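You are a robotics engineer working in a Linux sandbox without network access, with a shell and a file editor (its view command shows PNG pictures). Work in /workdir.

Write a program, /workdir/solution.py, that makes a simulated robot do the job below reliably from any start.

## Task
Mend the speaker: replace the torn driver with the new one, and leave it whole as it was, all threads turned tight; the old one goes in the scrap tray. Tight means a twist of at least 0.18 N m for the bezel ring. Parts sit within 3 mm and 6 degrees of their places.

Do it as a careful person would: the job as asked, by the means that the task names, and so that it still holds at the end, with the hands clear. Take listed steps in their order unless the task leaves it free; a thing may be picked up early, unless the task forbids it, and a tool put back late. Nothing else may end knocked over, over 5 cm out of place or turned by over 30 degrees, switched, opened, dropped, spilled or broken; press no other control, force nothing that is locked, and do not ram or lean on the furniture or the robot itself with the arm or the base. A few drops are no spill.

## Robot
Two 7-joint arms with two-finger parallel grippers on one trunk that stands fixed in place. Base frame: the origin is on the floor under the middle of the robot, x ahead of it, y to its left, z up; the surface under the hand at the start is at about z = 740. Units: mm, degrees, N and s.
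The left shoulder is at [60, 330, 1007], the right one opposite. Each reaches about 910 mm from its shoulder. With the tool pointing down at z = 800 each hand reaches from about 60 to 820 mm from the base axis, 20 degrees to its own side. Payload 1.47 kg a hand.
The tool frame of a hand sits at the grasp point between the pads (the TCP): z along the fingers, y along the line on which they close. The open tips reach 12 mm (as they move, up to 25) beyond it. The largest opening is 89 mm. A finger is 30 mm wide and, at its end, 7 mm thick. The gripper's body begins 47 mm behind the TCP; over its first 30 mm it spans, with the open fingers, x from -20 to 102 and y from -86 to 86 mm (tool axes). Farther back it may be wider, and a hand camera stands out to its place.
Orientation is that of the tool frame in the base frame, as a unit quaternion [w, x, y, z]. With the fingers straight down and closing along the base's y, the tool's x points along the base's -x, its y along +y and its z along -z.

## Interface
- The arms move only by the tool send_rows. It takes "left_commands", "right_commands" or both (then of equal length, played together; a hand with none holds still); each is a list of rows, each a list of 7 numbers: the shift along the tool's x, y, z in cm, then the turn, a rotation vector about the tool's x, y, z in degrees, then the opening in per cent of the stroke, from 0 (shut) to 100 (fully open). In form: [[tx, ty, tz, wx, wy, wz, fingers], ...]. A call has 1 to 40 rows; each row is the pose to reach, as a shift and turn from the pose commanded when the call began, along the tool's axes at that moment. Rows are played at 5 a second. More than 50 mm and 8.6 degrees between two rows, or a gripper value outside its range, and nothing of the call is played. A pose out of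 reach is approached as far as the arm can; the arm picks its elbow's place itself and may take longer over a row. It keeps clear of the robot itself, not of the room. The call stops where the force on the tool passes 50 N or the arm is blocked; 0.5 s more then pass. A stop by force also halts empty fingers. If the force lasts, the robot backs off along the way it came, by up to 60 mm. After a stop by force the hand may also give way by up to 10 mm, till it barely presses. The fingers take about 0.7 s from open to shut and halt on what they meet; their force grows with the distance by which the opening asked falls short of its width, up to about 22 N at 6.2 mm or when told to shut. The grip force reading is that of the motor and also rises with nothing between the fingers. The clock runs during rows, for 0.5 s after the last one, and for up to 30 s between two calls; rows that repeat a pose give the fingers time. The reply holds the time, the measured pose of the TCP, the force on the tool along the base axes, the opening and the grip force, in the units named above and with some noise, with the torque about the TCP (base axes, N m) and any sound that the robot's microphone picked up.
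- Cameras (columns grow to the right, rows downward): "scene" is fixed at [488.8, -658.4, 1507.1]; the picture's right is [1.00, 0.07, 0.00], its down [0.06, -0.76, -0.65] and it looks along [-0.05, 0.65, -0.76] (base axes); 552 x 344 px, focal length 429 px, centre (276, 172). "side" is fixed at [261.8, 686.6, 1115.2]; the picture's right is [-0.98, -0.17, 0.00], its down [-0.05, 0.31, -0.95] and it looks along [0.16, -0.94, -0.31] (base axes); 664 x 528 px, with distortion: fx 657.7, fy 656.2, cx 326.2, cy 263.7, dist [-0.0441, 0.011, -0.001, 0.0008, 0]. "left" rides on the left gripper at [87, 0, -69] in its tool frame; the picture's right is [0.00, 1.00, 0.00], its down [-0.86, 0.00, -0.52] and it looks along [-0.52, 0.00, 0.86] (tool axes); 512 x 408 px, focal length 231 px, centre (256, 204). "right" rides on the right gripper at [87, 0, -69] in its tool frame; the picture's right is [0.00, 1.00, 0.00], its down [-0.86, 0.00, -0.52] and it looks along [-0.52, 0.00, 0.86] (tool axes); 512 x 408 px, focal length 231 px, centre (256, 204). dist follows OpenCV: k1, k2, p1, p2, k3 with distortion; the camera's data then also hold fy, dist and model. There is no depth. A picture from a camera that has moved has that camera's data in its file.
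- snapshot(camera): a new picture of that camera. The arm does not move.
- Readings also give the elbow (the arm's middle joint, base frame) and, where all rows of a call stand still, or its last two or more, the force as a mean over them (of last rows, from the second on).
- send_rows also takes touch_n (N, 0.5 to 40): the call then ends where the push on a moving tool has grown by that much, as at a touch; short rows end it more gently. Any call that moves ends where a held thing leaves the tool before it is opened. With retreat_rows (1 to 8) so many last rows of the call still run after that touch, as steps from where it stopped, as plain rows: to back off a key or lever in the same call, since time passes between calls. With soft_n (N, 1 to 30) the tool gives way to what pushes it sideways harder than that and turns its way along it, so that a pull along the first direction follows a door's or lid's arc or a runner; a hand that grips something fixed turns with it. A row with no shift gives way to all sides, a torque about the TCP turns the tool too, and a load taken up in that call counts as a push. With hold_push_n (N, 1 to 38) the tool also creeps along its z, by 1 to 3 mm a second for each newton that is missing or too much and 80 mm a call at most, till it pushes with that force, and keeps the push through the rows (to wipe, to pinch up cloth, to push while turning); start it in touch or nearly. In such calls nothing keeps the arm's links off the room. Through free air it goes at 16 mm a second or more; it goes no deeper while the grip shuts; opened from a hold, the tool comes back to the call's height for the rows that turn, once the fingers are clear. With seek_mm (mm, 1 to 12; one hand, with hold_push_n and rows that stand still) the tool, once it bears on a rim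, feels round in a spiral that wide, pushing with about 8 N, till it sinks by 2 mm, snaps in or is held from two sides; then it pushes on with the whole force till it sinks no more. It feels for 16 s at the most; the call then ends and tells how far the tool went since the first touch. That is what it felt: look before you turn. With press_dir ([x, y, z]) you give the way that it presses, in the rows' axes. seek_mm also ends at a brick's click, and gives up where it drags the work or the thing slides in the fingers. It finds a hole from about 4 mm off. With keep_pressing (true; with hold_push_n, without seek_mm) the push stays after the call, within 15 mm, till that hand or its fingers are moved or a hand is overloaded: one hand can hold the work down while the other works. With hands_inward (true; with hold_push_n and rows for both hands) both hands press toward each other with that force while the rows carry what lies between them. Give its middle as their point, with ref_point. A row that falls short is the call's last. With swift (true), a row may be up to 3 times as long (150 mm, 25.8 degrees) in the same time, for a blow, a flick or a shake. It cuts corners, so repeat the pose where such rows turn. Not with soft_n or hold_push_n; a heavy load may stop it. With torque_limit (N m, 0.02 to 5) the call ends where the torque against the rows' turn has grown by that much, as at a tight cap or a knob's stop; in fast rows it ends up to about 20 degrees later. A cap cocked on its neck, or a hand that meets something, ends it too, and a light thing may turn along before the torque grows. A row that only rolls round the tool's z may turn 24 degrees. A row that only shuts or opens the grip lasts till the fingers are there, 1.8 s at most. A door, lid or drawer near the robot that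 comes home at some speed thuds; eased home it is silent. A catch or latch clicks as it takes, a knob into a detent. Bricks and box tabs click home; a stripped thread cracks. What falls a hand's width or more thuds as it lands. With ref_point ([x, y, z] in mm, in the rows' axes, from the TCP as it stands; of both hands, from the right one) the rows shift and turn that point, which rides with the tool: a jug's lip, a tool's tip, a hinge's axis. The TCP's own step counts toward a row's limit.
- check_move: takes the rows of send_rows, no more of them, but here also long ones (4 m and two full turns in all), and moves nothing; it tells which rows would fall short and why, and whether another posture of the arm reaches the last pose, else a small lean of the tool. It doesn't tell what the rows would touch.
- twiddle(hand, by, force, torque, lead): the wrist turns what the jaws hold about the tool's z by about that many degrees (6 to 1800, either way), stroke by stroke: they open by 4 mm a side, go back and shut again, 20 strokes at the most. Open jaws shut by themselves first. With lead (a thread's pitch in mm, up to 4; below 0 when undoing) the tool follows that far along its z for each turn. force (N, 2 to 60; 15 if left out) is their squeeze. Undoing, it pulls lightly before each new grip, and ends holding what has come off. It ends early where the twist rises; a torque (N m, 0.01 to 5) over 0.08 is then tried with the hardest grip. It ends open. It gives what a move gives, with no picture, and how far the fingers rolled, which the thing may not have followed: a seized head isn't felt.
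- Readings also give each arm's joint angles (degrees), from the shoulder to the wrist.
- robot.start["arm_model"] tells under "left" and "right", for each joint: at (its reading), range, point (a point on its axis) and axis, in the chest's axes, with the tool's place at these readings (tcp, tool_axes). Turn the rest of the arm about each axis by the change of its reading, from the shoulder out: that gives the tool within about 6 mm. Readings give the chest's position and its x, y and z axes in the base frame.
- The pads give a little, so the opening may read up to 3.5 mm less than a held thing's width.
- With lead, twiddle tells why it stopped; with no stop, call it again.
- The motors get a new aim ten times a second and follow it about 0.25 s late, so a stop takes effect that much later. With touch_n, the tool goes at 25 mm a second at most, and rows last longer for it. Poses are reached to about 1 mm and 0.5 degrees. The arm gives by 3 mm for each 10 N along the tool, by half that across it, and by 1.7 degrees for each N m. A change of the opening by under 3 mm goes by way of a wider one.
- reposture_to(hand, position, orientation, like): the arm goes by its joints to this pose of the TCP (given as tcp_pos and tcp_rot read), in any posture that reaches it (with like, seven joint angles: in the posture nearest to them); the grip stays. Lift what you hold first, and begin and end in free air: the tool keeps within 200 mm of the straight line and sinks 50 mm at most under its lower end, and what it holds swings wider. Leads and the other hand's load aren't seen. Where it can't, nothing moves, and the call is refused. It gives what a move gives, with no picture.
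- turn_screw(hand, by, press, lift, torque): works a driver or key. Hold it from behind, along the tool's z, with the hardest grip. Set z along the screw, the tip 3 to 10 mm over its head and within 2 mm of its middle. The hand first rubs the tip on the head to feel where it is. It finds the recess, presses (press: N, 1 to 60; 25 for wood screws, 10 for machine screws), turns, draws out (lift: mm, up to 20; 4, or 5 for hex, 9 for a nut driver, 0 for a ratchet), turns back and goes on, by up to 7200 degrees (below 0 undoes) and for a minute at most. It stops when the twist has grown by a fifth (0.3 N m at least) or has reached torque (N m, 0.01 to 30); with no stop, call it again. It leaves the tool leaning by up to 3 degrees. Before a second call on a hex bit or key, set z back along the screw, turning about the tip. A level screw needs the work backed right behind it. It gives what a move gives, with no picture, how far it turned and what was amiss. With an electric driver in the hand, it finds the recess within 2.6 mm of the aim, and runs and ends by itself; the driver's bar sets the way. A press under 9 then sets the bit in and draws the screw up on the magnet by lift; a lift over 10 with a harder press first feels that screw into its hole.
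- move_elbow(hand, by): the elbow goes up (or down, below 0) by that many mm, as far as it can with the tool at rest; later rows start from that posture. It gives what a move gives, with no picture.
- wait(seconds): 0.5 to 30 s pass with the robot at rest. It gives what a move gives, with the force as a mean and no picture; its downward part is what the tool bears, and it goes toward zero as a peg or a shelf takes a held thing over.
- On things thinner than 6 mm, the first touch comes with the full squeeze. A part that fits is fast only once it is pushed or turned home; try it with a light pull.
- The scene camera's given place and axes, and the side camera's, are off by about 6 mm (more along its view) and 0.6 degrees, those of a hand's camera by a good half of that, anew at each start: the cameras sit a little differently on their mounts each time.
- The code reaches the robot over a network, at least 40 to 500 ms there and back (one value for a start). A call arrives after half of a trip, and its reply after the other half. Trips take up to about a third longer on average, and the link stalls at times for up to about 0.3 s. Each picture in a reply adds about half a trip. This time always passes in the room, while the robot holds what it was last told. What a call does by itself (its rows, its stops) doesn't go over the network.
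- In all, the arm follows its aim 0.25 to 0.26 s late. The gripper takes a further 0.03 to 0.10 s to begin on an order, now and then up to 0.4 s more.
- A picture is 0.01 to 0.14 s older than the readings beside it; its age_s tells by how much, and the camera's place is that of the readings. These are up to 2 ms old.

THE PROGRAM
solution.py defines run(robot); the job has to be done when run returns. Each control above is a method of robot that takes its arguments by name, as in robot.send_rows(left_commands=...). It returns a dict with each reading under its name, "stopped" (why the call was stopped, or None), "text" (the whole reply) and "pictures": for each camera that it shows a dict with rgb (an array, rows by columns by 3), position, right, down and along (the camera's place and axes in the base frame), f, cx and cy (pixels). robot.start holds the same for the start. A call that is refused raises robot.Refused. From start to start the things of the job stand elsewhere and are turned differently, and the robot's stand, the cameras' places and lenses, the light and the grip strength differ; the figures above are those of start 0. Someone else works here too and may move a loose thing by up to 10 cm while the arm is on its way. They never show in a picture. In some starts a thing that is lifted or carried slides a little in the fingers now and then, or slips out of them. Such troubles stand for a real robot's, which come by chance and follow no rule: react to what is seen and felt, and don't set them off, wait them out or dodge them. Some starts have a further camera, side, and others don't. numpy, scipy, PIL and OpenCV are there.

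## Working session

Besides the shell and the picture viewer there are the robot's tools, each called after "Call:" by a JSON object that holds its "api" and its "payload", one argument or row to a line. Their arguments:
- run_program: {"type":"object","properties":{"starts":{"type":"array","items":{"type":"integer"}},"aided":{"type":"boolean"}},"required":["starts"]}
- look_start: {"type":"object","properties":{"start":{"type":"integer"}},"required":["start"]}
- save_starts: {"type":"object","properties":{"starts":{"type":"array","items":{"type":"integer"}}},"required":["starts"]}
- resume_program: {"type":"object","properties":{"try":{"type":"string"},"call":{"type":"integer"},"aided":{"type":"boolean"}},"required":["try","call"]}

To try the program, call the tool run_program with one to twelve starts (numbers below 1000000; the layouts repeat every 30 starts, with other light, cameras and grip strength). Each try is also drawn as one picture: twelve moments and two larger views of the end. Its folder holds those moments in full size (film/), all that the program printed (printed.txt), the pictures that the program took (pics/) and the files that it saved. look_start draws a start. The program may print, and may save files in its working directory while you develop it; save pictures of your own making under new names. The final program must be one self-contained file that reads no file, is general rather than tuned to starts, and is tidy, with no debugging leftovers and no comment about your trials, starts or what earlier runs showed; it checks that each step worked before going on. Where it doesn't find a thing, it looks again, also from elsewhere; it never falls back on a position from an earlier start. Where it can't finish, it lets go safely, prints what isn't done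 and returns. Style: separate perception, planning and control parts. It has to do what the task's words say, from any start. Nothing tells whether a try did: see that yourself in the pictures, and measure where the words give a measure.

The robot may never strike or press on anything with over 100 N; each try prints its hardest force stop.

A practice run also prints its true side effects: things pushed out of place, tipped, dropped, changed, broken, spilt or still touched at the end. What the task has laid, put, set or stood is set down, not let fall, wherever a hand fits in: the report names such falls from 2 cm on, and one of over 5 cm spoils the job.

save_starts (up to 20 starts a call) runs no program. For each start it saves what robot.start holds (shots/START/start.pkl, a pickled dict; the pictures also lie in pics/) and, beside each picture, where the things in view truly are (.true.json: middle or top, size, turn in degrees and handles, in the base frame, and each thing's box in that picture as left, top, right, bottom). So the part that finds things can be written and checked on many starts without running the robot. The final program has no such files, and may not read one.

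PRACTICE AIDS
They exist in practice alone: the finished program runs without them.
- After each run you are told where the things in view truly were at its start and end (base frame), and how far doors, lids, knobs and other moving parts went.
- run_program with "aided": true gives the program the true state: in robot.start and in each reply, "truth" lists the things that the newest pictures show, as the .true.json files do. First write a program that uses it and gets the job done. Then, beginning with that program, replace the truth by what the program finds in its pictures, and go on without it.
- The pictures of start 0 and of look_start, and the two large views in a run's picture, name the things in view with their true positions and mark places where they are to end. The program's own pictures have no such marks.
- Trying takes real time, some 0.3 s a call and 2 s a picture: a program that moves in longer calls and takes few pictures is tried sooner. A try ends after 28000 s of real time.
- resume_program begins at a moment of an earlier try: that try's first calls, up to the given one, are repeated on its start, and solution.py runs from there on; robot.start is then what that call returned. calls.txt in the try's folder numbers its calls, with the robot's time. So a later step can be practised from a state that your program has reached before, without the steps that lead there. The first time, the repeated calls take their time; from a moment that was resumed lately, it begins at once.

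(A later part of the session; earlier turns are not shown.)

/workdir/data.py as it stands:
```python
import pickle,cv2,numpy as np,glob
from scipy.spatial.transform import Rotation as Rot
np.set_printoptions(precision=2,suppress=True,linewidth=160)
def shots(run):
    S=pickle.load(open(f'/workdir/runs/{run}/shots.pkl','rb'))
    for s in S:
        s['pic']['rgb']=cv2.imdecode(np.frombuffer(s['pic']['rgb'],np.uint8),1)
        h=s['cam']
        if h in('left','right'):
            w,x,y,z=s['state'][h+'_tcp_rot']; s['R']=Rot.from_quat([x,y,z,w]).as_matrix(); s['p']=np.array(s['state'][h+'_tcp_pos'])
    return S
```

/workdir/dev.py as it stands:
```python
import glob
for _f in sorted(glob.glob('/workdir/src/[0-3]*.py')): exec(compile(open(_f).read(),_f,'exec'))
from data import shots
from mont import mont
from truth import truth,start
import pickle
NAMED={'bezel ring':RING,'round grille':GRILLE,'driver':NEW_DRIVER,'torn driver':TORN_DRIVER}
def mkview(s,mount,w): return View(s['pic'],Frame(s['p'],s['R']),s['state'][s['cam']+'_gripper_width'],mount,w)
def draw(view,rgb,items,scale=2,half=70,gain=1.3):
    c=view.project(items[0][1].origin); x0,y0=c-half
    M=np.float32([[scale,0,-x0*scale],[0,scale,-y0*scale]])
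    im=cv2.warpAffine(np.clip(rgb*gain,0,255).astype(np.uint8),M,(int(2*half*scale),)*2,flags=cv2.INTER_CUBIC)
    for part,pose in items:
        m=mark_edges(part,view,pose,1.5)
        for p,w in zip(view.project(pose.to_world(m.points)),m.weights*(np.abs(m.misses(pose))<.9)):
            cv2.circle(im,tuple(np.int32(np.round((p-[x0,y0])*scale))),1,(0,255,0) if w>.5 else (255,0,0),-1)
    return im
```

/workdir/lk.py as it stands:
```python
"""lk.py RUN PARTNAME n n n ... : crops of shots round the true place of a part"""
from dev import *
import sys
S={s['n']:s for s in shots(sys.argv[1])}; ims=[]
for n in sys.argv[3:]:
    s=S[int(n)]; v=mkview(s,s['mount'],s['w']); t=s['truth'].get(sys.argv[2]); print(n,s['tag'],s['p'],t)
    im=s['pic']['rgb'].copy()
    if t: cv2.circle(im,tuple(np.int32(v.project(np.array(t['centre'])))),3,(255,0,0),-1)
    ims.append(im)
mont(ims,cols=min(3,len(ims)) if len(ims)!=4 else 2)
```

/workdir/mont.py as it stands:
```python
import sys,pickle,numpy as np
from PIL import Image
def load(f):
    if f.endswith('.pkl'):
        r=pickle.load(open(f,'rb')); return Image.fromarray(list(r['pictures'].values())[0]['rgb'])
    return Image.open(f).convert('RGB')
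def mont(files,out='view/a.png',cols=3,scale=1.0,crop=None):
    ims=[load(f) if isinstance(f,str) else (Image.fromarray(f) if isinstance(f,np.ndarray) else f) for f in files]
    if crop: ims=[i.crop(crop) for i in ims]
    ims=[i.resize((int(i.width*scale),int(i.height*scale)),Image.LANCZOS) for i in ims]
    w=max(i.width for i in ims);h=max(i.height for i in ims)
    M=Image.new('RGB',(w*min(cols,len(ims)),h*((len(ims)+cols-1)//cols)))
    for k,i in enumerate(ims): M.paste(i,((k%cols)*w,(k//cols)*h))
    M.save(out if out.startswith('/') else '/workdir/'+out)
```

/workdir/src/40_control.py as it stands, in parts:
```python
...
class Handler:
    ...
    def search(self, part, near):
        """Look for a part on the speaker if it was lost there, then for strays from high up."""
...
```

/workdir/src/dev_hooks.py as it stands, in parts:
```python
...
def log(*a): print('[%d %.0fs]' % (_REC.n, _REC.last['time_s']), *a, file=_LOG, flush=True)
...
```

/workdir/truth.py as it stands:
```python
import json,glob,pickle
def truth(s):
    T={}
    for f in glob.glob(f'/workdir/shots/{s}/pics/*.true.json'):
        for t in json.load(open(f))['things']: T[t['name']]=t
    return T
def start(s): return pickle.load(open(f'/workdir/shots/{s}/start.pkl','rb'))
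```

View /workdir/runs/019_start25/film.png

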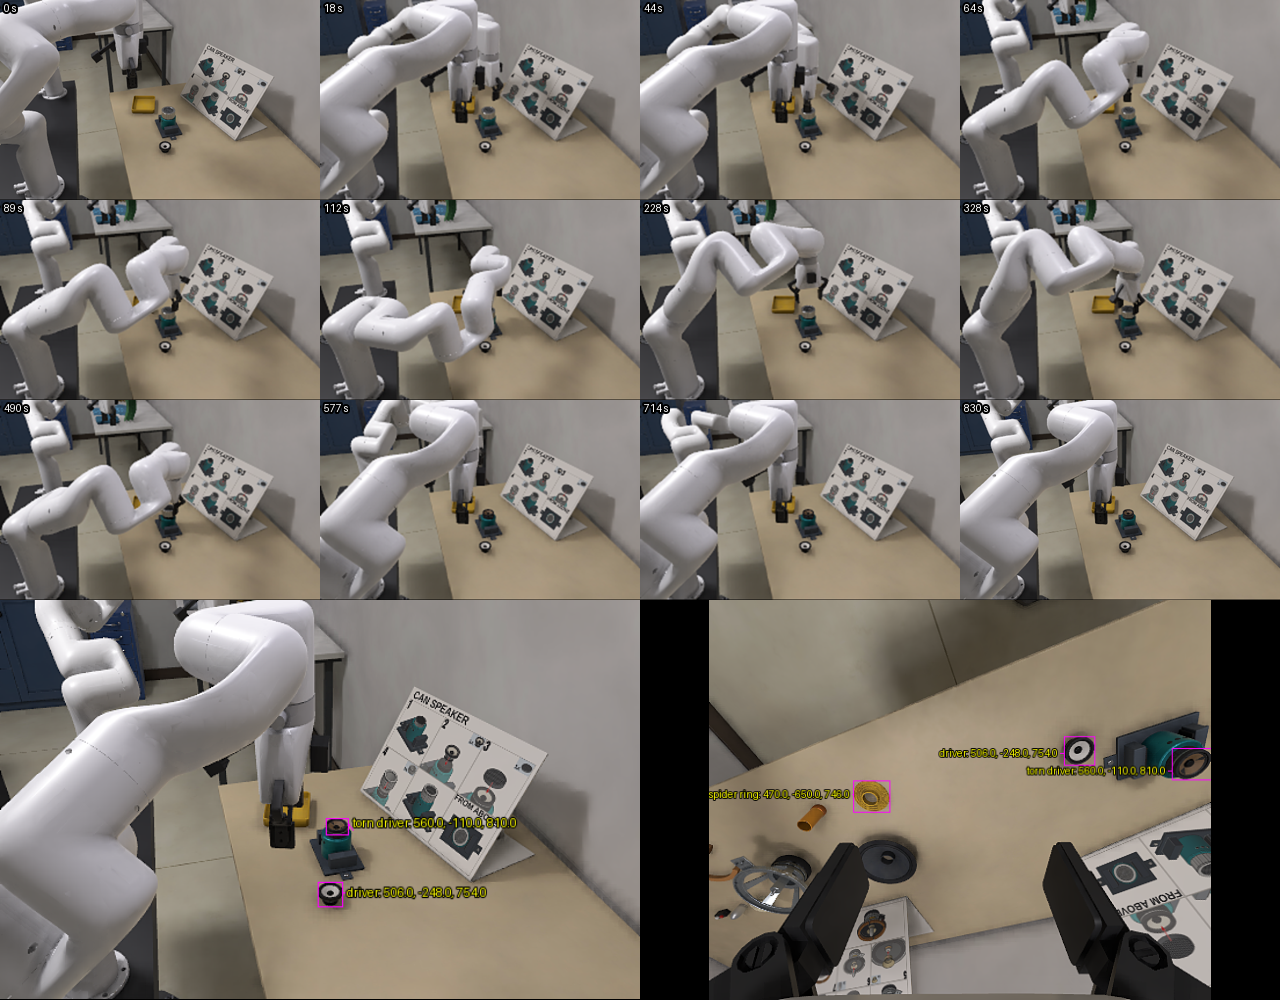

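```bash
cd /workdir; cat > q.py <<'EOF'
from dev import *
import sys
for s in shots(sys.argv[1]):
    if int(sys.argv[2])<=s['n']<=int(sys.argv[3]):
        st=s['state']; c=s['cam']
        print(s['n'],s['tag'][:18],st[c+'_tcp_pos'],np.round(st[c+'_joint angles']),'elb',st[c+'_elbow'][2],{k[:8]:(v['centre'],v['tilt']) for k,v in s['truth'].items() if k in('bezel ring','round grille','driver','torn driver')})
EOF
python3 q.py 019_start25 57 140 | cut -c1-330; python3 lk.py 019_start25 "bezel ring" 66 122 132 >/dev/null
```

```text
57 calibrate  [530.0, -300.6, 986.9] [ -63.   77.  115.  108.  -69.  109. -124.] elb 1096.5 {'driver': ([506.0, -248.0, 754.0], 0), 'round gr': ([560.0, -110.0, 828.0], 0), 'bezel ri': ([560.0, -110.0, 820.0], 0), 'torn dri': ([560.0, -110.0, 810.0], 0)}
60 reach_for bezel ri [559.8, -109.9, 871.3] [-36.  79.  98. 101. -78.  96. -94.] elb 1070.8 {'driver': ([506.0, -248.0, 754.0], 0), 'round gr': ([560.0, -110.0, 828.0], 0), 'bezel ri': ([560.0, -110.0, 820.0], 0), 'torn dri': ([560.0, -110.0, 810.0], 0)}
66 take bezel ring [559.7, -108.9, 844.9] [ -26.   38.   59.  106.  -39.   58. -160.] elb 1219.9 {'driver': ([506.0, -248.0, 754.0], 0), 'round gr': ([560.0, -110.0, 828.0], 0), 'bezel ri': ([559.0, -109.0, 832.0], 1), 'torn dri': ([560.0, -110.0, 810.0], 0)}
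76 inspect bezel ring [559.5, -110.6, 895.8] [ -37.   53.   82.  102.  -55.   77. -102.] elb 1176.8 {'driver': ([506.0, -248.0, 754.0], 0), 'round gr': ([560.0, -109.0, 828.0], 0), 'bezel ri': ([560.0, -110.0, 826.0], 0), 'torn dri': ([560.0, -110.0, 810.0], 0)}
79 inspect bezel ring [560.0, -110.3, 895.6] [-52.  53.  82. 114. -38.  51. -47.] elb 1175.2 {'driver': ([506.0, -248.0, 754.0], 0), 'round gr': ([560.0, -109.0, 828.0], 0), 'bezel ri': ([560.0, -110.0, 826.0], 0), 'torn dri': ([560.0, -110.0, 810.0], 0)}
82 inspect bezel ring [560.5, -109.3, 895.3] [-23.  41.  66.  96. -46.  78. -36.] elb 1213.7 {'driver': ([506.0, -248.0, 754.0], 0), 'round gr': ([560.0, -109.0, 828.0], 0), 'bezel ri': ([560.0, -110.0, 826.0], 0), 'torn dri': ([560.0, -110.0, 810.0], 0)}
85 inspect bezel ring [559.8, -110.6, 895.7] [ -37.   52.   81.  102.  -53.   76. -103.] elb 1181.3 {'driver': ([506.0, -248.0, 754.0], 0), 'round gr': ([560.0, -109.0, 828.0], 0), 'bezel ri': ([560.0, -110.0, 826.0], 0), 'torn dri': ([560.0, -110.0, 810.0], 0)}
88 inspect bezel ring [559.8, -109.2, 895.8] [-52.  51.  80. 114. -36.  50. -49.] elb 1182.9 {'driver': ([506.0, -248.0, 754.0], 0), 'round gr': ([560.0, -109.0, 828.0], 0), 'bezel ri': ([560.0, -110.0, 826.0], 0), 'torn dri': ([560.0, -110.0, 810.0], 0)}
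91 inspect bezel ring [560.3, -109.6, 896.0] [-23.  40.  65.  97. -45.  76. -36.] elb 1218.8 {'driver': ([506.0, -248.0, 754.0], 0), 'round gr': ([560.0, -109.0, 828.0], 0), 'bezel ri': ([560.0, -110.0, 826.0], 0), 'torn dri': ([560.0, -110.0, 810.0], 0)}
95 reach_for bezel ri [561.0, -110.0, 879.1] [ -35.   51.   78.  102.  -52.   73. -104.] elb 1183.2 {'driver': ([506.0, -248.0, 754.0], 0), 'round gr': ([560.0, -109.0, 828.0], 0), 'bezel ri': ([560.0, -110.0, 826.0], 0), 'torn dri': ([560.0, -110.0, 810.0], 0)}
107 inspect bezel ring [559.5, -109.6, 894.7] [-37.  62.  88. 100. -62.  84. -99.] elb 1145.0 {'driver': ([506.0, -248.0, 754.0], 0), 'round gr': ([560.0, -110.0, 828.0], 0), 'bezel ri': ([560.0, -110.0, 826.0], 0), 'torn dri': ([560.0, -110.0, 810.0], 0)}
110 inspect bezel ring [560.2, -111.3, 895.3] [-53.  66.  88. 111. -52.  60. -40.] elb 1128.1 {'driver': ([506.0, -248.0, 754.0], 0), 'round gr': ([560.0, -110.0, 828.0], 0), 'bezel ri': ([560.0, -110.0, 826.0], 0), 'torn dri': ([560.0, -110.0, 810.0], 0)}
113 inspect bezel ring [559.4, -109.4, 895.4] [-28.  50.  76.  96. -55.  84. -31.] elb 1188.5 {'driver': ([506.0, -248.0, 754.0], 0), 'round gr': ([560.0, -110.0, 828.0], 0), 'bezel ri': ([560.0, -110.0, 826.0], 0), 'torn dri': ([560.0, -110.0, 810.0], 0)}
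117 reach_for bezel ri [560.2, -110.6, 877.9] [ -37.   65.   88.  101.  -65.   84. -128.] elb 1133.0 {'driver': ([506.0, -248.0, 754.0], 0), 'round gr': ([560.0, -110.0, 828.0], 0), 'bezel ri': ([560.0, -110.0, 826.0], 0), 'torn dri': ([560.0, -110.0, 810.0], 0)}
122 take bezel ring [560.9, -110.3, 846.0] [ -36.   60.   80.  103.  -62.   75. -160.] elb 1144.6 {'driver': ([506.0, -248.0, 754.0], 0), 'round gr': ([560.0, -110.0, 828.0], 0), 'bezel ri': ([561.0, -110.0, 832.0], 1), 'torn dri': ([560.0, -110.0, 810.0], 0)}
132 search bezel ring [564.8, -163.7, 940.5] [ -46.   47.   86.  102.  -48.   79. -125.] elb 1199.4 {'driver': ([506.0, -248.0, 754.0], 0), 'round gr': ([-30.0, -172.0, 50.0], 180), 'bezel ri': ([-114.0, -286.0, 30.0], 90), 'torn dri': ([560.0, -110.0, 810.0], 0)}
135 search bezel ring [610.5, -111.2, 939.7] [ -28.   51.   76.   85.  -50.   82. -125.] elb 1180.0 {'driver': ([506.0, -248.0, 754.0], 0), 'round gr': ([-30.0, -172.0, 50.0], 180), 'bezel ri': ([-114.0, -286.0, 30.0], 90), 'torn dri': ([560.0, -110.0, 810.0], 0)}
138 search bezel ring [449.9, -110.2, 937.5] [ -56.   43.  100.  121.  -45.   74. -112.] elb 1226.9 {'driver': ([506.0, -248.0, 754.0], 0), 'round gr': ([-30.0, -172.0, 50.0], 180), 'bezel ri': ([-114.0, -286.0, 30.0], 90), 'torn dri': ([560.0, -110.0, 810.0], 0)}
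```

View /workdir/view/a.png

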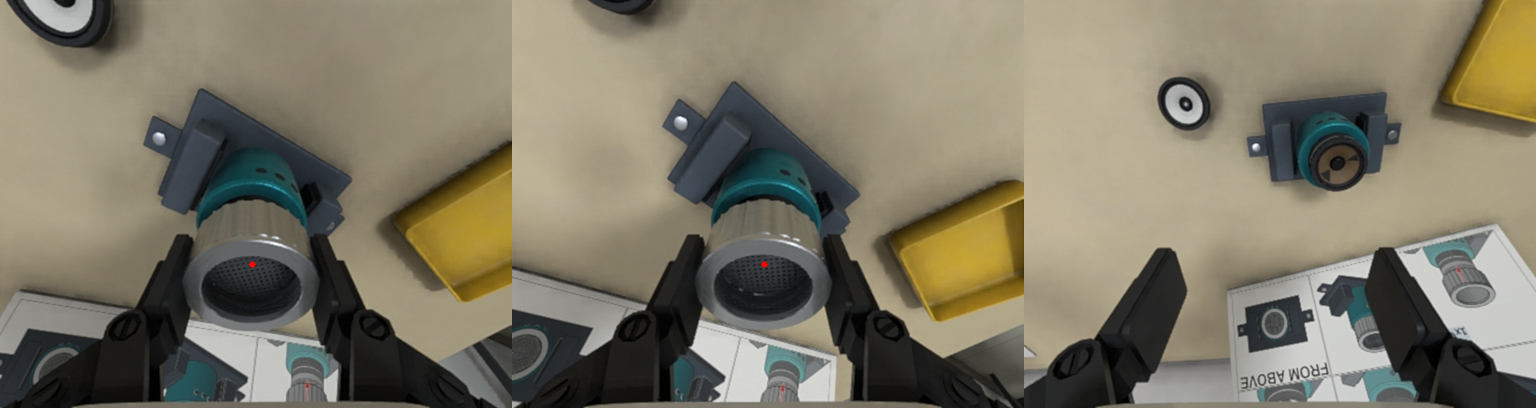

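```bash
cd /workdir; grep -v CHECK runs/019_start29/log.txt | cut -c1-230 | sed -n 9,50p; python3 q.py 019_start29 57 110 | cut -c1-130; head -8 runs/019_start29/printed.txt; tail -3 runs/019_start29/printed.txt
```

```text
[60 97s]     find_leaflet F([550.8 -59.5 740.7] t0.0 h-0)  3.6s
[60 97s]     find_tray F([348.2  71.  740.7] t0.0 h0)  0.2s
[60 97s]     find_strays [[ 877.2 -361.6  748.7] [497.9 -92.7 748.7]]  0.5s
[60 97s]     confirm S(F([489.5 -92.9 768.2] t0.5 h172) e0.73 s0.75) new driver mid [489.6 -92.9 754.2] TRUE [489.0, -94.0, 754.0] t0 0.3s
[60 97s] reach_for bezel ring
[64 106s]     confirm S(F([ 410.3 -109.6  835.7] t0.4 h158) e0.96 s0.83) bezel ring mid [ 410.4 -109.6  820.7] TRUE [410.0, -110.0, 820.0] t0 0.1s
[66 110s] unscrew
[67 184s]     twiddle ->  tcp [ 409.6 -110.   841.8] rolled -970.0
[68 202s]    STOP twiddle it has come off its thread and is still held [410.2, -109.7, 848.3]
[68 202s]     twiddle -> it has come off its thread and is still held tcp [ 410.2 -109.7  848.3] rolled -180.0
[68 202s] take bezel ring
[70 203s]     find_in_hand S(F([ 410.7 -109.1  846.9] t0.6 h129) e0.91 s0.83) bezel ring mid [ 410.8 -109.2  831.9] TRUE [410.0, -110.0, 832.0] t1 0.7s
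[70 203s]     confirm S(F([ 409.5 -110.7  848.9] t1.0 h152) e0.70 s0.82) bezel ring mid [ 409.7 -110.8  833.9] TRUE [410.0, -110.0, 832.0] t1 0.1s
[70 203s] set_down [ 369.9 -269.8  740.7]
[73 209s] FORCED DROP bezel ring [ 396.  -162.9  878.9]
[73 209s]   !! set_down Setback('forced drop of the bezel ring')
[73 209s] recover
[76 216s] search bezel ring [ 396.1 -162.9  878.9]
[80 219s]     find_strays []  0.1s
[84 223s]     find_strays [[699.4 276.3 748.7]]  0.1s
[87 226s]     find_strays []  0.1s
[90 229s]     find_strays [[ 877.9 -573.8  748.7] [ 877.9 -523.8  748.7]]  0.1s
[96 240s]     find_strays [[ 183.8 -439.   748.7] [519.2  32.8 748.7]]  0.1s
[96 240s] inspect bezel ring [519.2  32.8 748.7]
[110 259s]     find_strays [[179.5 255.  748.7] [619.8 318.5 748.7]]  0.4s
[110 259s]     make_out None bezel ring TRUE [410.0, -110.0, 826.0] t0 5.2s
[110 259s]     identify None bezel ring TRUE [410.0, -110.0, 826.0] t0 5.6s
[116 276s]     find_strays []  0.1s
[119 279s]     find_strays []  0.1s
[124 287s]     find_strays [[379.6 286.4 748.7] [474.  316.6 748.7]]  0.1s
[124 287s] inspect bezel ring [379.6 286.4 748.7]
[139 306s]     find_strays []  0.3s
[139 306s]     make_out None bezel ring TRUE [410.0, -110.0, 826.0] t0 5.3s
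[139 306s]     identify None bezel ring TRUE [410.0, -110.0, 826.0] t0 5.7s
[139 306s] inspect bezel ring [474.  316.6 748.7]
[155 333s]     find_strays []  0.4s
[155 333s]     make_out None bezel ring TRUE [410.0, -110.0, 826.0] t0 4.6s
[155 333s]     identify None bezel ring TRUE [410.0, -110.0, 826.0] t0 5.1s
[159 345s]     find_strays [[ 510.3 -247.5  748.7]]  0.1s
[159 345s] inspect bezel ring [ 510.3 -247.5  748.7]
[175 366s]     find_strays [[ 182.4 -461.3  748.7]]  0.3s
[175 366s]     make_out None bezel ring TRUE [410.0, -110.0, 826.0] t0 5.1s
57 calibrate  [380.3, -129.5, 985.6] [-48.  81. 123. 126. -62. 109. -89.] elb 1083.5 {'driver': ([489.0, -94.0, 754.0], 0), 'round
60 calibrate  [380.1, -300.5, 985.9] [ -72.   94.  132.  134.  -62.  122. -107.] elb 1020.2 {'driver': ([489.0, -94.0, 754.0], 0),
64 reach_for bezel ri [409.7, -108.3, 872.6] [-57.  46.  97. 133. -52.  66. -89.] elb 1215.7 {'driver': ([489.0, -94.0, 754.0], 0)
70 take bezel ring [410.0, -109.7, 848.3] [ -54.   51.   94.  134.  -58.   66. -156.] elb 1199.7 {'driver': ([489.0, -94.0, 754.0]
80 search bezel ring [396.5, -162.8, 940.8] [ -78.   44.  116.  135.  -41.   73. -115.] elb 1230.7 {'driver': ([489.0, -94.0, 754.
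84 search bezel ring [459.7, -109.9, 940.3] [ -51.   56.  102.  118.  -55.   84. -106.] elb 1183.5 {'driver': ([489.0, -94.0, 754.
87 search bezel ring [300.3, -109.6, 940.5] [-63.  60. 122. 143. -48.  83. -90.] elb 1174.1 {'driver': ([489.0, -94.0, 754.0], 0),
90 search bezel ring [459.4, -311.4, 939.9] [ -82.   71.  112.  128.  -62.   95. -124.] elb 1120.6 {'driver': ([489.0, -94.0, 754.
96 search bezel ring [300.6, -308.2, 941.3] [ 44.  70.  85.  45. -72. 100. -85.] elb 1101.9 {'driver': ([489.0, -94.0, 754.0], 0),
100 inspect bezel ring [519.2, 33.2, 818.6] [-28.  78.  90. 103. -78.  87. -85.] elb 1067.8 {'driver': ([489.0, -94.0, 754.0], 0),
105 inspect bezel ring [519.4, 33.1, 837.9] [-45.  84.  90. 115. -76.  64. -22.] elb 1040.1 {'driver': ([489.0, -94.0, 754.0], 0),
110 inspect bezel ring [519.3, 33.3, 834.0] [-19.  67.  83.  96. -71.  91. -16.] elb 1114.2 {'driver': ([489.0, -94.0, 754.0], 0),
Setback: forced drop of the bezel ring.
Setback: the right arm fell short.
Setback: the right arm fell short.
Setback: the right arm fell short.
Setback: the right arm fell short.
Setback: the right arm fell short.
Setback: the right arm fell short.
Setback: the right arm fell short.
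Stopped: too much has gone wrong.
Stopped: the right arm fell short.
Not done: put the torn driver in the scrap tray; fit the new driver; screw the bezel ring on tight.
```

```bash
cd /workdir; cat runs/019_start29/log.txt | cut -c1-200 | sed -n '/\[175 366s\]/,$p' | head -40; python3 q.py 019_start29 90 260 | cut -c1-120 | tail -22
```

```text
[175 366s]     find_strays [[ 182.4 -461.3  748.7]]  0.3s
[175 366s]     make_out None bezel ring TRUE [410.0, -110.0, 826.0] t0 5.1s
[175 366s]     identify None bezel ring TRUE [410.0, -110.0, 826.0] t0 5.5s
[179 377s]     find_strays [[491.9 291.1 748.7] [571.7 317.9 748.7]]  0.2s
[179 377s] inspect bezel ring [491.9 291.1 748.7]
[196 403s]     find_strays []  0.4s
[196 403s]     make_out None bezel ring TRUE [410.0, -110.0, 826.0] t0 4.4s
[196 403s]     identify None bezel ring TRUE [410.0, -110.0, 826.0] t0 4.8s
[196 403s] inspect bezel ring [571.7 317.9 748.7]
[212 428s]     find_strays []  0.4s
[212 428s]     make_out None bezel ring TRUE [410.0, -110.0, 826.0] t0 5.1s
[212 428s]     identify None bezel ring TRUE [410.0, -110.0, 826.0] t0 5.5s
[219 443s]     find_strays []  0.1s
[222 446s]     find_strays []  0.1s
[226 451s]     find_strays [[ 877.9 -413.8  748.7]]  0.1s
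[231 457s]     find_strays [[356.  357.7 748.7]]  0.1s
[231 457s] inspect bezel ring [356.  357.7 748.7]
[245 474s]     find_strays []  0.4s
[245 474s]     make_out None bezel ring TRUE [410.0, -110.0, 826.0] t0 5.4s
[245 474s]     identify None bezel ring TRUE [410.0, -110.0, 826.0] t0 5.8s
[251 493s]     find_strays [[236.3 286.5 748.7]]  0.1s
[251 493s] inspect bezel ring [236.3 286.5 748.7]
[251 493s] unwind right
[253 496s]   !! unwind Setback('the right arm fell short')
[253 496s] recover
[254 498s] search bezel ring [ 396.1 -162.9  878.9]
[254 498s] unwind right
[256 501s]   !! unwind Setback('the right arm fell short')
[256 501s] recover
[257 504s] search bezel ring [ 396.1 -162.9  878.9]
[257 504s] unwind right
[259 507s]   !! unwind Setback('the right arm fell short')
[259 507s] recover
[260 509s] search bezel ring [ 396.1 -162.9  878.9]
[260 509s] unwind right
[262 512s]   !! unwind Setback('the right arm fell short')
[262 512s] recover
[263 515s] search bezel ring [ 396.1 -162.9  878.9]
[263 515s] unwind right
[265 518s]   !! unwind Setback('the right arm fell short')
145 inspect bezel ring [474.3, 316.3, 817.9] [ -81.   75.   95.  133.  -76.   83. -108.] elb 1087.0 {'driver': ([489.0, 
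150 inspect bezel ring [473.6, 316.4, 823.0] [-92.  79.  90. 133. -61.  67. -56.] elb 1063.3 {'driver': ([489.0, -94.0, 
155 inspect bezel ring [474.8, 316.0, 820.1] [-75.  57.  90. 133. -70.  76. -36.] elb 1169.3 {'driver': ([489.0, -94.0, 
159 search bezel ring [299.6, 90.0, 940.5] [-55.  64. 119. 140. -52.  87. -84.] elb 1162.2 {'driver': ([489.0, -94.0, 75
165 inspect bezel ring [509.8, -247.2, 817.7] [ -65.   64.   88.  125.  -70.   74. -104.] elb 1131.8 {'driver': ([489.0,
170 inspect bezel ring [509.8, -247.2, 853.4] [-79.  66.  89. 128. -51.  58. -53.] elb 1125.6 {'driver': ([489.0, -94.0,
175 inspect bezel ring [510.8, -247.4, 846.8] [-58.  44.  83. 122. -58.  71. -36.] elb 1212.7 {'driver': ([489.0, -94.0,
179 search bezel ring [580.5, 89.8, 940.9] [   9.   64.   74.   54.  -60.   94. -115.] elb 1126.0 {'driver': ([489.0, -9
185 inspect bezel ring [492.1, 291.0, 817.9] [ -74.   82.   96.  129.  -80.   90. -104.] elb 1052.5 {'driver': ([489.0, 
190 inspect bezel ring [492.1, 290.3, 823.3] [-86.  88.  92. 129. -68.  74. -49.] elb 1019.1 {'driver': ([489.0, -94.0, 
196 inspect bezel ring [492.3, 291.7, 820.1] [-66.  36.  79. 130. -55.  60. -42.] elb 1237.7 {'driver': ([489.0, -94.0, 
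202 inspect bezel ring [571.3, 317.8, 818.8] [ -65.   74.   89.  112.  -75.   83. -114.] elb 1090.6 {'driver': ([489.0, 
207 inspect bezel ring [571.5, 316.9, 823.4] [-75.  78.  86. 112. -58.  68. -60.] elb 1064.4 {'driver': ([489.0, -94.0, 
212 inspect bezel ring [571.6, 318.2, 820.3] [-59.  59.  80. 112. -70.  78. -43.] elb 1152.3 {'driver': ([489.0, -94.0, 
219 search bezel ring [460.6, -528.9, 940.8] [-100.   80.  112.  118.  -70.  104. -152.] elb 1077.6 {'driver': ([489.0, 
222 search bezel ring [300.2, -529.6, 940.9] [-128.   91.  124.  142.  -63.  111. -156.] elb 1030.8 {'driver': ([489.0, 
226 search bezel ring [580.0, -529.3, 941.5] [ -79.   52.   84.   95.  -52.   83. -164.] elb 1185.1 {'driver': ([489.0, 
231 search bezel ring [459.2, 310.5, 940.8] [ -81.   72.  113.  128.  -62.   96. -124.] elb 1115.1 {'driver': ([489.0, -
235 inspect bezel ring [355.9, 358.2, 818.6] [-108.   83.  102.  155.  -76.   89. -112.] elb 1053.8 {'driver': ([489.0, 
240 inspect bezel ring [356.8, 357.4, 823.2] [-121.   83.   95.  152.  -61.   73.  -63.] elb 1047.8 {'driver': ([489.0, 
245 inspect bezel ring [355.0, 358.3, 820.5] [-107.   59.  106.  156.  -70.   76.  -39.] elb 1167.6 {'driver': ([489.0, 
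251 search bezel ring [301.5, 309.8, 942.2] [ -97.  -54.  147.   46.   26.   86. -115.] elb 1143.3 {'driver': ([489.0, -
```

```bash
cd /workdir; python3 - <<'EOF'
from dev import *
for s in shots('019_start29'):
    if s['n']>=90:
        st=s['state']; c=s['cam']
        print(s['n'],c,s['tag'][:10],np.round(st[c+'_tcp_pos']),np.round(st[c+'_joint angles']),'elb',np.round(st[c+'_elbow']))
EOF
sed -n 240,256p runs/019_start29/calls.txt; grep CHECK runs/019_start29/log.txt | head -20 | cut -c1-200; python3 - <<'EOF'
import pickle
s=pickle.load(open('/workdir/shots/0/start.pkl','rb'))
for j in s['arm_model']['right']['joints'] if 'joints' in s['arm_model']['right'] else s['arm_model']['right']: print(j)
EOF
```

```text
90 right search bez [ 459. -311.  940.] [ -82.   71.  112.  128.  -62.   95. -124.] elb [ 146. -594. 1121.]
96 left search bez [ 301. -308.  941.] [ 44.  70.  85.  45. -72. 100. -85.] elb [ 222.   97. 1102.]
100 left inspect be [519.  33. 819.] [-28.  78.  90. 103. -78.  87. -85.] elb [ 338.  417. 1068.]
105 left inspect be [519.  33. 838.] [-45.  84.  90. 115. -76.  64. -22.] elb [ 303.  500. 1040.]
110 left inspect be [519.  33. 834.] [-19.  67.  83.  96. -71.  91. -16.] elb [ 336.  374. 1114.]
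116 right search bez [ 580. -110.  940.] [ -34.   62.   91.   91.  -61.   91. -117.] elb [ 304. -427. 1149.]
119 right search bez [ 580. -309.  940.] [ -63.   65.   99.  102.  -64.   93. -132.] elb [ 226. -540. 1137.]
124 left search bez [460.  90. 940.] [-42.  72. 107. 114. -66.  97. -98.] elb [ 298.  475. 1113.]
128 left inspect be [380. 286. 818.] [-89.  87. 101. 150. -79.  93. -98.] elb [ 120.  620. 1036.]
134 left inspect be [380. 287. 824.] [-109.   62.   94.  154.  -51.   52.  -60.] elb [  24.  590. 1143.]
139 left inspect be [379. 286. 821.] [-96.  34. 107. 152. -53.  56. -37.] elb [  95.  484. 1260.]
145 left inspect be [474. 316. 818.] [ -81.   75.   95.  133.  -76.   83. -108.] elb [ 155.  598. 1087.]
150 left inspect be [474. 316. 823.] [-92.  79.  90. 133. -61.  67. -56.] elb [ 102.  620. 1063.]
155 left inspect be [475. 316. 820.] [-75.  57.  90. 133. -70.  76. -36.] elb [ 171.  553. 1169.]
159 left search bez [300.  90. 940.] [-55.  64. 119. 140. -52.  87. -84.] elb [ 241.  508. 1162.]
165 right inspect be [ 510. -247.  818.] [ -65.   64.   88.  125.  -70.   74. -104.] elb [ 216. -548. 1132.]
170 right inspect be [ 510. -247.  853.] [-79.  66.  89. 128. -51.  58. -53.] elb [ 165. -586. 1126.]
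175 right inspect be [ 511. -247.  847.] [-58.  44.  83. 122. -58.  71. -36.] elb [ 214. -483. 1213.]
179 right search bez [580.  90. 941.] [   9.   64.   74.   54.  -60.   94. -115.] elb [ 318. -238. 1126.]
185 left inspect be [492. 291. 818.] [ -74.   82.   96.  129.  -80.   90. -104.] elb [ 192.  593. 1052.]
190 left inspect be [492. 290. 823.] [-86.  88.  92. 129. -68.  74. -49.] elb [ 132.  619. 1019.]
196 left inspect be [492. 292. 820.] [-66.  36.  79. 130. -55.  60. -42.] elb [ 182.  475. 1238.]
202 left inspect be [571. 318. 819.] [ -65.   74.   89.  112.  -75.   83. -114.] elb [ 226.  565. 1091.]
207 left inspect be [572. 317. 823.] [-75.  78.  86. 112. -58.  68. -60.] elb [ 182.  595. 1064.]
212 left inspect be [572. 318. 820.] [-59.  59.  80. 112. -70.  78. -43.] elb [ 237.  521. 1152.]
219 right search bez [ 461. -529.  941.] [-100.   80.  112.  118.  -70.  104. -152.] elb [  62. -619. 1078.]
222 right search bez [ 300. -530.  941.] [-128.   91.  124.  142.  -63.  111. -156.] elb [ -86. -590. 1031.]
226 right search bez [ 580. -529.  942.] [ -79.   52.   84.   95.  -52.   83. -164.] elb [ 157. -550. 1185.]
231 left search bez [459. 310. 941.] [ -81.   72.  113.  128.  -62.   96. -124.] elb [ 146.  590. 1115.]
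235 left inspect be [356. 358. 819.] [-108.   83.  102.  155.  -76.   89. -112.] elb [  23.  620. 1054.]
240 left inspect be [357. 357. 823.] [-121.   83.   95.  152.  -61.   73.  -63.] elb [ -42.  607. 1048.]
245 left inspect be [355. 358. 820.] [-107.   59.  106.  156.  -70.   76.  -39.] elb [  40.  579. 1168.]
251 right search bez [302. 310. 942.] [ -97.  -54.  147.   46.   26.   86. -115.] elb [ 120.  -75. 1143.]
240 468.5 s snapshot
241 468.9 s check_move
242 470.2 s send_rows
243 472.4 s send_rows
244 473.9 s send_rows
245 474.1 s snapshot
246 480.2 s check_move
247 482.2 s send_rows
248 485.5 s send_rows
249 485.8 s check_move
250 492.7 s send_rows
251 492.9 s snapshot
252 494.5 s send_rows
253 495.8 s send_rows
254 498.5 s wait
255 499.8 s send_rows
256 501.2 s send_rows
at
range
point
axis
slides
tcp
tool_axes
```

```bash
cd /workdir; python3 - <<'EOF'
from dev import *
import glob,os,re
for d in sorted(glob.glob('runs/01[5-9]_*')):
    r=os.path.basename(d)
    try: S=shots(r)
    except Exception as e: continue
    L=open(d+'/log.txt').read().split('\n')
    out=[]
    for i,l in enumerate(L):
        m=re.match(r'\[(\d+) \d+s\] (unscrew|tighten)',l)
        if m:
            n=int(m.group(1)); a=[s for s in S if s['n']<=n][-1]; b=[s for s in S if s['n']>n][:1]
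            if not b: continue
            b=b[0]; c=a['cam']
            tw=[re.search(r'rolled (\S+)',x).group(1) for x in L[i+1:i+9] if 'twiddle ->' in x]
            out.append('%s %s elb %.0f->%.0f j2 %.0f->%.0f %s'%(m.group(2)[:3],c[0],a['state'][c+'_elbow'][2]-1007,b['state'][c+'_elbow'][2]-1007,a['state'][c+'_joint angles'][1],b['state'][c+'_joint angles'][1],','.join(t[:-2] for t in tw)))
    print(r,np.round(S[8]['truth'].get('bezel ring',{}).get('centre',[0,0])[:2]),' | '.join(out))
EOF
```

```text
015_start14 [410. -60.] uns r elb 186->164 j2 -51->-57 -980,-360
015_start15 [460.  40.] uns r elb 50->106 j2 -82->-68 -980,-180
015_start16 [510. -60.] uns r elb 71->121 j2 -77->-66 -970,-180
015_start17 [410. -60.] uns r elb 190->160 j2 -50->-57 -980,-180
015_start18 [410.  40.] uns r elb 35->125 j2 -86->-64 -980,-180Traceback (most recent call last):
  File "<stdin>", line 17, in <module>
IndexError: list index out of range
```

```bash
cd /workdir; grep -v CHECK runs/019_start28/log.txt | cut -c1-200 | sed -n '/FORCED/,$p' | grep -v find_strays | head -70
```

```text
[149 323s] FORCED DROP grille [461.6 -59.8 864.3]
[149 323s]   !! fit Setback('forced drop of the grille')
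[149 323s] recover
[152 329s] search grille [461.6 -59.8 864.3]
[152 329s] inspect grille [460.1 -59.9 832.4]
[162 339s]     make_out None grille TRUE [-216.0, -1439.0, 4.0] t0 2.4s
[162 339s]     identify None grille TRUE [-216.0, -1439.0, 4.0] t0 2.4s
[166 347s] inspect grille [717.3 331.8 748.4]
[183 372s]     make_out None grille TRUE [-216.0, -1439.0, 4.0] t0 4.9s
[183 372s]     identify None grille TRUE [-216.0, -1439.0, 4.0] t0 5.2s
[229 447s] inspect grille [418.  398.9 748.4]
[243 463s]     make_out None grille TRUE [-216.0, -1439.0, 4.0] t0 4.2s
[243 463s]     identify None grille TRUE [-216.0, -1439.0, 4.0] t0 4.5s
[257 484s] inspect grille [261.2 389.5 748.4]
[266 497s]     make_out S(F([280.7 382.7 793.2] t89.6 h-152) e0.79 s0.79) grille mid [284.3 384.6 793.2] TRUE [-216.0, -1439.0, 4.0] t0 1.8s
[266 497s]     make_out S(F([290.  382.3 774.6] t90.1 h28) e0.85 s0.62) bezel ring mid [276.8 375.2 774.6] TRUE [379.0, -200.0, 755.0] t0 2.0s
[266 497s]     make_out None new driver TRUE [460.0, -61.0, 810.0] t0 2.4s
[266 497s]     make_out None torn driver TRUE [427.0, 218.0, 758.0] t0 2.4s
[266 497s]     identify F([280.7 382.7 793.2] t89.6 h-152) grille TRUE [-216.0, -1439.0, 4.0] t0 8.8s
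[266 497s] search new driver [460.1 -59.9 740.4]
[266 497s] inspect new driver [460.1 -59.9 824.4]
[276 519s]     make_out S(F([459.7 -60.7 825.1] t0.8 h170) e0.77 s0.93) new driver mid [459.9 -60.8 811.1] TRUE [460.0, -61.0, 810.0] t0 3.8s
[276 519s]     identify F([459.7 -60.7 824.4] t0.0 h0) new driver TRUE [460.0, -61.0, 810.0] t0 3.8s
[276 519s] reach_for grille [460.1 -59.9 740.4]
[287 532s]     confirm None grille TRUE [-216.0, -1439.0, 4.0] t0 0.1s
[287 532s]   !! reach_for Setback('the grille is not where it was')
[287 532s] recover
[290 538s] search grille [280.7 382.7 793.2]
[297 550s] inspect grille [259.1 386.8 748.4]
[306 564s]     make_out S(F([280.4 380.7 781.3] t89.6 h16) e0.79 s0.75) grille mid [276.6 379.6 781.2] TRUE [-216.0, -1439.0, 4.0] t0 1.9s
[306 564s]     make_out S(F([285.8 381.9 782.7] t90.0 h30) e0.78 s0.61) bezel ring mid [272.8 374.4 782.7] TRUE [379.0, -200.0, 755.0] t0 2.1s
[306 564s]     make_out None new driver TRUE [460.0, -61.0, 810.0] t0 1.9s
[306 564s]     make_out None torn driver TRUE [427.0, 218.0, 758.0] t0 2.0s
[306 564s]     identify F([280.4 380.7 781.3] t89.6 h16) grille TRUE [-216.0, -1439.0, 4.0] t0 8.1s
[306 564s] reach_for grille [460.1 -59.9 740.4]
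[322 593s]     confirm None grille TRUE [-216.0, -1439.0, 4.0] t0 0.1s
[322 593s]   !! reach_for Setback('the grille is not where it was')
[322 593s] recover
[325 600s] search grille [280.4 380.7 781.3]
[341 619s] inspect grille [420.4 399.4 748.4]
[355 636s]     make_out None grille TRUE [-216.0, -1439.0, 4.0] t0 3.9s
[355 636s]     identify None grille TRUE [-216.0, -1439.0, 4.0] t0 4.3s
[366 654s] inspect grille [531.5 398.4 748.4]
[380 670s]     make_out None grille TRUE [-216.0, -1439.0, 4.0] t0 4.3s
[380 670s]     identify None grille TRUE [-216.0, -1439.0, 4.0] t0 4.8s
[397 696s]   !! search Setback('the left arm fell short')
[397 696s] recover
[398 698s] search grille [280.4 380.7 781.3]
[407 709s] inspect grille [257.9 387.1 748.4]
[417 724s]     make_out S(F([275.5 380.9 785.6] t89.5 h-150) e0.80 s0.73) grille mid [279.  383.  785.6] TRUE [-216.0, -1439.0, 4.0] t0 1.8s
[417 724s]     make_out S(F([287.8 376.  771. ] t90.1 h31) e0.81 s0.60) bezel ring mid [274.9 368.3 771. ] TRUE [379.0, -200.0, 755.0] t0 1.8s
[417 724s]     make_out None new driver TRUE [460.0, -61.0, 810.0] t0 1.9s
[417 724s]     make_out None torn driver TRUE [427.0, 218.0, 758.0] t0 1.7s
[417 724s]     identify F([275.5 380.9 785.6] t89.5 h-150) grille TRUE [-216.0, -1439.0, 4.0] t0 7.5s
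[417 724s] reach_for grille [460.1 -59.9 740.4]
[434 748s]     confirm None grille TRUE [-216.0, -1439.0, 4.0] t0 0.1s
[434 748s]   !! reach_for Setback('the grille is not where it was')
[434 748s] recover
[437 755s] search grille [275.5 380.9 785.6]
[447 764s] inspect grille [255.6 387.  748.4]
[456 777s]     make_out S(F([276.9 381.3 792.6] t89.6 h-150) e0.81 s0.77) grille mid [280.4 383.3 792.5] TRUE [-216.0, -1439.0, 4.0] t0 1.9s
[456 777s]     make_out S(F([273.  376.3 779.3] t90.0 h-164) e0.63 s0.64) bezel ring mid [287.4 380.5 779.3] TRUE [379.0, -200.0, 755.0] t0 2.1s
[456 777s]     make_out None new driver TRUE [460.0, -61.0, 810.0] t0 1.9s
[456 777s]     make_out None torn driver TRUE [427.0, 218.0, 758.0] t0 1.9s
[456 777s]     identify F([276.9 381.3 792.6] t89.6 h-150) grille TRUE [-216.0, -1439.0, 4.0] t0 8.0s
[456 777s] reach_for grille [460.1 -59.9 740.4]
[473 803s]     confirm None grille TRUE [-216.0, -1439.0, 4.0] t0 0.1s
[473 803s]   !! reach_for Setback('the grille is not where it was')
[473 803s] recover
[476 809s] search grille [276.9 381.3 792.6]
```

```bash
cd /workdir; python3 - <<'EOF'
from dev import *
import glob,os,re
for d in sorted(glob.glob('runs/01[6-9]_*')):
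    r=os.path.basename(d)
    try: S=shots(r); S[8]
    except Exception as e: continue
    L=open(d+'/log.txt').read().split('\n')
    out=[]
    for i,l in enumerate(L):
        m=re.match(r'\[(\d+) \d+s\] (unscrew|tighten)',l)
        if m:
            n=int(m.group(1)); a=[s for s in S if s['n']<=n][-1]; b=[s for s in S if s['n']>n][:1]
            if not b: continue
            b=b[0]; c=a['cam']
            tw=[re.search(r'rolled (\S+)',x).group(1) for x in L[i+1:i+9] if 'twiddle ->' in x]
            out.append('%s %s elb %.0f->%.0f j2 %.0f->%.0f %s'%(m.group(2)[:3],c[0],a['state'][c+'_elbow'][2]-1007,b['state'][c+'_elbow'][2]-1007,a['state'][c+'_joint angles'][1],b['state'][c+'_joint angles'][1],','.join(t[:-2] for t in tw)))
    print(r,np.round(S[8]['truth'].get('bezel ring',{}).get('centre',[0,0])[:2]),' | '.join(out))
EOF
```

```text
017_start14 [410. -60.] uns r elb 38->192 j2 85->49 -980,-180 | tig r elb 187->81 j2 50->76 1095
017_start15 [460.  40.] uns r elb 66->206 j2 78->41 -800,-350 | tig r elb 159->100 j2 55->70 1085
017_start16 [510. -60.] uns r elb 58->216 j2 81->38 -790,-350 | tig r elb 199->104 j2 44->71 1081
017_start17 [410. -60.] uns r elb 39->196 j2 85->49 -980,-180 | tig r elb 127->83 j2 65->76 1095
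017_start18 [410.  40.] uns r elb 71->211 j2 78->41 -800,-360 | tig r elb 100->104 j2 70->70 1076
017_start19 [510.  40.] uns r elb 147->199 j2 58->42 -970,-180 | tig r elb 80->121 j2 74->65 1096
018_start20 [410. -60.] uns r elb 195->236 j2 49->35 -980,-170
018_start21 [410. -60.] uns r elb 27->189 j2 88->50 -980,-180
018_start22 [510. -10.] uns r elb 72->204 j2 77->41 -790,-360
018_start23 [ 410. -110.] uns r elb 206->188 j2 46->51 -970,-180
018_start24 [410.  90.] uns l elb 183->290 j2 53->3 -990,-190 | tig l elb 140->146 j2 62->62 980,106
018_start25 [ 560. -110.] uns r elb 70->216 j2 78->38 -960,-170
019_start1 [460. -60.] uns r elb 56->218 j2 81->40 -790,-360 | tig r elb 137->96 j2 62->72 1095
019_start20 [410. -60.] uns r elb 202->239 j2 48->35 -980,-170 | tig r elb 148->70 j2 61->78 1095
019_start22 [510. -10.] uns r elb 70->205 j2 78->42 -790,-360 | tig r elb 196->109 j2 43->69 1080
019_start25 [ 560. -110.] uns r elb 64->213 j2 79->38 -960,-170 | uns r elb 176->138 j2 51->62 -781,-721,-132 | uns r elb 126->138 j2 65->60 -210
019_start26 [410. -10.] uns r elb 45->213 j2 83->42 -800,-360 | tig l elb 234->145 j2 33->62 980,110
019_start27 [460. -10.] uns r elb 77->217 j2 76->39 -980,-170 | tig r elb 148->98 j2 58->72 1095
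019_start28 [460. -60.] uns r elb 55->222 j2 81->40 -970,-180
019_start29 [ 410. -110.] uns r elb 209->193 j2 46->51 -970,-180
019_start3 [410.  90.] uns l elb 185->288 j2 52->2 -990,-190 | tig r elb 212->90 j2 38->80 1095
```

```bash
cd /workdir; grep -v CHECK runs/019_start1/log.txt | cut -c1-200 | sed -n '/FORCED/,$p' | grep -E "FORCED|!!|STOP|SOUND|square|screw_on|tighten|twiddle|identify|check_grasp|confirm" | tail -42; echo; grep -v CHECK runs/019_start3/log.txt | cut -c1-200 | grep -E "FORCED|!!|STOP|SOUND|identify|turn_over"
```

```text
[151 388s]     identify F([ 409.8 -204.6  768.3] t0.0 h0) new driver TRUE [410.0, -205.0, 754.0] t0 5.2s
[157 404s]     confirm S(F([ 409.9 -204.4  768.5] t0.7 h163) e0.93 s0.93) new driver mid [ 410.1 -204.5  754.5] TRUE [410.0, -205.0, 754.0] t0 0.1s
[161 411s]     confirm S(F([ 409.9 -203.8  768.6] t0.7 h-174) e0.83 s0.96) new driver mid [ 410.1 -203.8  754.6] TRUE [410.0, -204.0, 754.0] t0 0.1s
[164 419s]     check_grasp -> True grasp [ 0.7  0.2 16.3] sw 0.6 w 48.0
[170 430s]     check_grasp -> True grasp [ 0.5  0.  17.1] sw 0.6 w 48.0
[173 435s]     confirm S(F([460.1 -60.5 824.7] t0.3 h145) e0.78 s0.96) new driver mid [460.1 -60.5 810.7] TRUE [460.0, -61.0, 810.0] t0 0.1s
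[183 449s]     identify F([460.  -60.4 824.3] t0.0 h0) new driver TRUE [460.0, -61.0, 810.0] t0 5.0s
[187 462s]     confirm S(F([ 479.6 -219.3  748.8] t0.6 h152) e0.97 s1.00) grille mid [ 479.6 -219.4  744.8] TRUE [479.0, -220.0, 744.0] t0 0.1s
[191 469s]     confirm S(F([ 480.8 -218.9  748.8] t0.7 h165) e0.89 s0.80) grille mid [ 480.8 -218.9  744.8] TRUE [480.0, -219.0, 744.0] t0 0.1s
[194 476s]     check_grasp -> True grasp [ 0.  -0.  16.6] sw 0.2 w 48.0
[198 484s]     check_grasp -> True grasp [ 0.7 -0.1 16.9] sw 0.0 w 48.0
[201 489s]     confirm S(F([459.2 -59.7 832.6] t0.4 h156) e0.79 s0.83) grille mid [459.2 -59.7 828.6] TRUE [459.0, -60.0, 828.0] t0 0.1s
[201 489s] square_up
[211 513s]     confirm S(F([460.9 -59.4 832.5] t0.4 h149) e0.80 s0.83) grille mid [460.9 -59.4 828.5] TRUE [461.0, -60.0, 828.0] t0 0.1s
[215 519s]     confirm S(F([ 339.8 -158.2  770.2] t0.3 h174) e0.77 s1.00) bezel ring mid [ 339.8 -158.2  755.2] TRUE [339.0, -158.0, 755.0] t0 0.1s
[219 526s]     confirm S(F([ 340.1 -157.9  770.1] t0.6 h-179) e0.74 s0.83) bezel ring mid [ 340.3 -157.9  755.1] TRUE [340.0, -158.0, 755.0] t0 0.1s
[219 526s] screw_on
[222 534s]     check_grasp -> True grasp [-1.   0.2 -1.4] sw 0.6 w 56.7
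[227 544s]     check_grasp -> True grasp [-1.3  0.5 -1. ] sw 0.6 w 56.7
[231 551s]     check_grasp -> True grasp [-1.2  0.2 -1. ] sw 0.6 w 56.7
[236 559s]     check_grasp -> True grasp [-1.5  0.9 -1. ] sw 0.7 w 56.7
[240 566s]     check_grasp -> True grasp [-1.1  0.1 -1. ] sw 0.6 w 56.7
[246 576s]     check_grasp -> True grasp [-1.1  0.1 -0.9] sw 0.5 w 56.7
[252 588s]     check_grasp -> True grasp [-1.   0.3 -1.2] sw 0.5 w 56.7
[256 594s]     check_grasp -> True grasp [-1.1  0.4 -1. ] sw 0.5 w 56.7
[257 598s]   !! screw_on Setback('the bezel ring would not pass over the grille')
[259 601s]     check_grasp -> True grasp [-0.9  0.3 -1.3] sw 0.4 w 56.7
[263 609s]     check_grasp -> True grasp [-1.4  0.4 -0.5] sw 0.8 w 56.7
[268 619s]     confirm S(F([ 381.1 -198.5  770. ] t0.3 h-116) e0.75 s1.00) bezel ring mid [ 381.1 -198.5  755. ] TRUE [380.0, -199.0, 755.0] t0 0.1s
[268 619s] square_up
[278 642s]     confirm S(F([460.6 -60.2 832.6] t0.4 h159) e0.82 s0.83) grille mid [460.6 -60.2 828.6] TRUE [460.0, -60.0, 828.0] t0 0.1s
[282 649s]     confirm S(F([ 381.1 -198.6  770.1] t0.4 h-112) e0.76 s1.00) bezel ring mid [ 381.1 -198.5  755.1] TRUE [380.0, -199.0, 755.0] t0 0.1s
[286 656s]     confirm S(F([ 381.1 -199.   769.9] t0.5 h-159) e0.68 s0.83) bezel ring mid [ 381.3 -198.9  754.9] TRUE [381.0, -199.0, 755.0] t0 0.1s
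[286 656s] screw_on
[289 664s]     check_grasp -> True grasp [ 0.1  0.3 -3.8] sw 0.9 w 56.7
[294 676s]     check_grasp -> True grasp [ 0.1  0.5 -4.1] sw 0.6 w 56.7
[299 685s]     check_grasp -> True grasp [ 0.3  0.3 -4.1] sw 0.9 w 56.7
[299 685s] tighten F([460.  -59.7 841.3] t0.0 h0)
[303 762s]    STOP twiddle the twist at the wrist rose to the torque asked for [460.0, -59.9, 833.6]
[303 762s]     twiddle -> the twist at the wrist rose to the torque asked for tcp [460.  -59.9 833.6] rolled 1095.0
[315 784s]     identify F([460.2 -59.6 835.3] t0.0 h0) bezel ring TRUE [460.0, -60.0, 820.0] t0 4.5s
[319 793s]     confirm S(F([348.2  72.3 772.5] t0.9 h151) e0.93 s0.58) torn driver mid [348.4  72.2 758.5] TRUE [348.0, 72.0, 758.0] t0 0.1s

[69 199s]    STOP twiddle it has come off its thread and is still held [410.2, 89.6, 845.9]
[74 212s] FORCED DROP bezel ring [357.8 155.5 864.1]
[74 212s]   !! set_down Setback('forced drop of the bezel ring')
[96 244s]     identify F([324.3 163.5 740.8] t180.0 h-112) bezel ring TRUE [324.0, 164.0, 755.0] t180 5.2s
[107 264s]     identify F([410.3  90.  832.8] t0.0 h0) grille TRUE [410.0, 90.0, 828.0] t0 2.3s
[141 319s] FORCED DROP torn driver [385.7 142.2 876.5]
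[141 319s]   !! set_down Setback('forced drop of the torn driver')
[164 356s]     identify None torn driver TRUE [410.0, 91.0, 810.0] t0 5.3s
[197 412s]     identify None torn driver TRUE [410.0, 91.0, 810.0] t0 5.0s
[213 438s]     identify None torn driver TRUE [410.0, 91.0, 810.0] t0 4.9s
[258 506s]     identify None torn driver TRUE [410.0, 91.0, 810.0] t0 5.2s
[273 530s]     identify None torn driver TRUE [410.0, 91.0, 810.0] t0 4.0s
[291 557s]     identify None torn driver TRUE [410.0, 91.0, 810.0] t0 5.1s
[319 596s]     identify F([410.4  90.5 824.8] t0.0 h0) torn driver TRUE [410.0, 91.0, 810.0] t0 4.0s
[329 612s]     identify F([410.3  90.6 824.8] t0.0 h0) torn driver TRUE [410.0, 91.0, 810.0] t0 3.8s
[411 748s] turn_over
[442 876s]    STOP twiddle the twist at the wrist rose to the torque asked for [409.5, 90.0, 835.9]
[456 898s]     identify F([410.3  90.2 835.8] t0.0 h0) bezel ring TRUE [410.0, 90.0, 820.0] t0 4.3s
```

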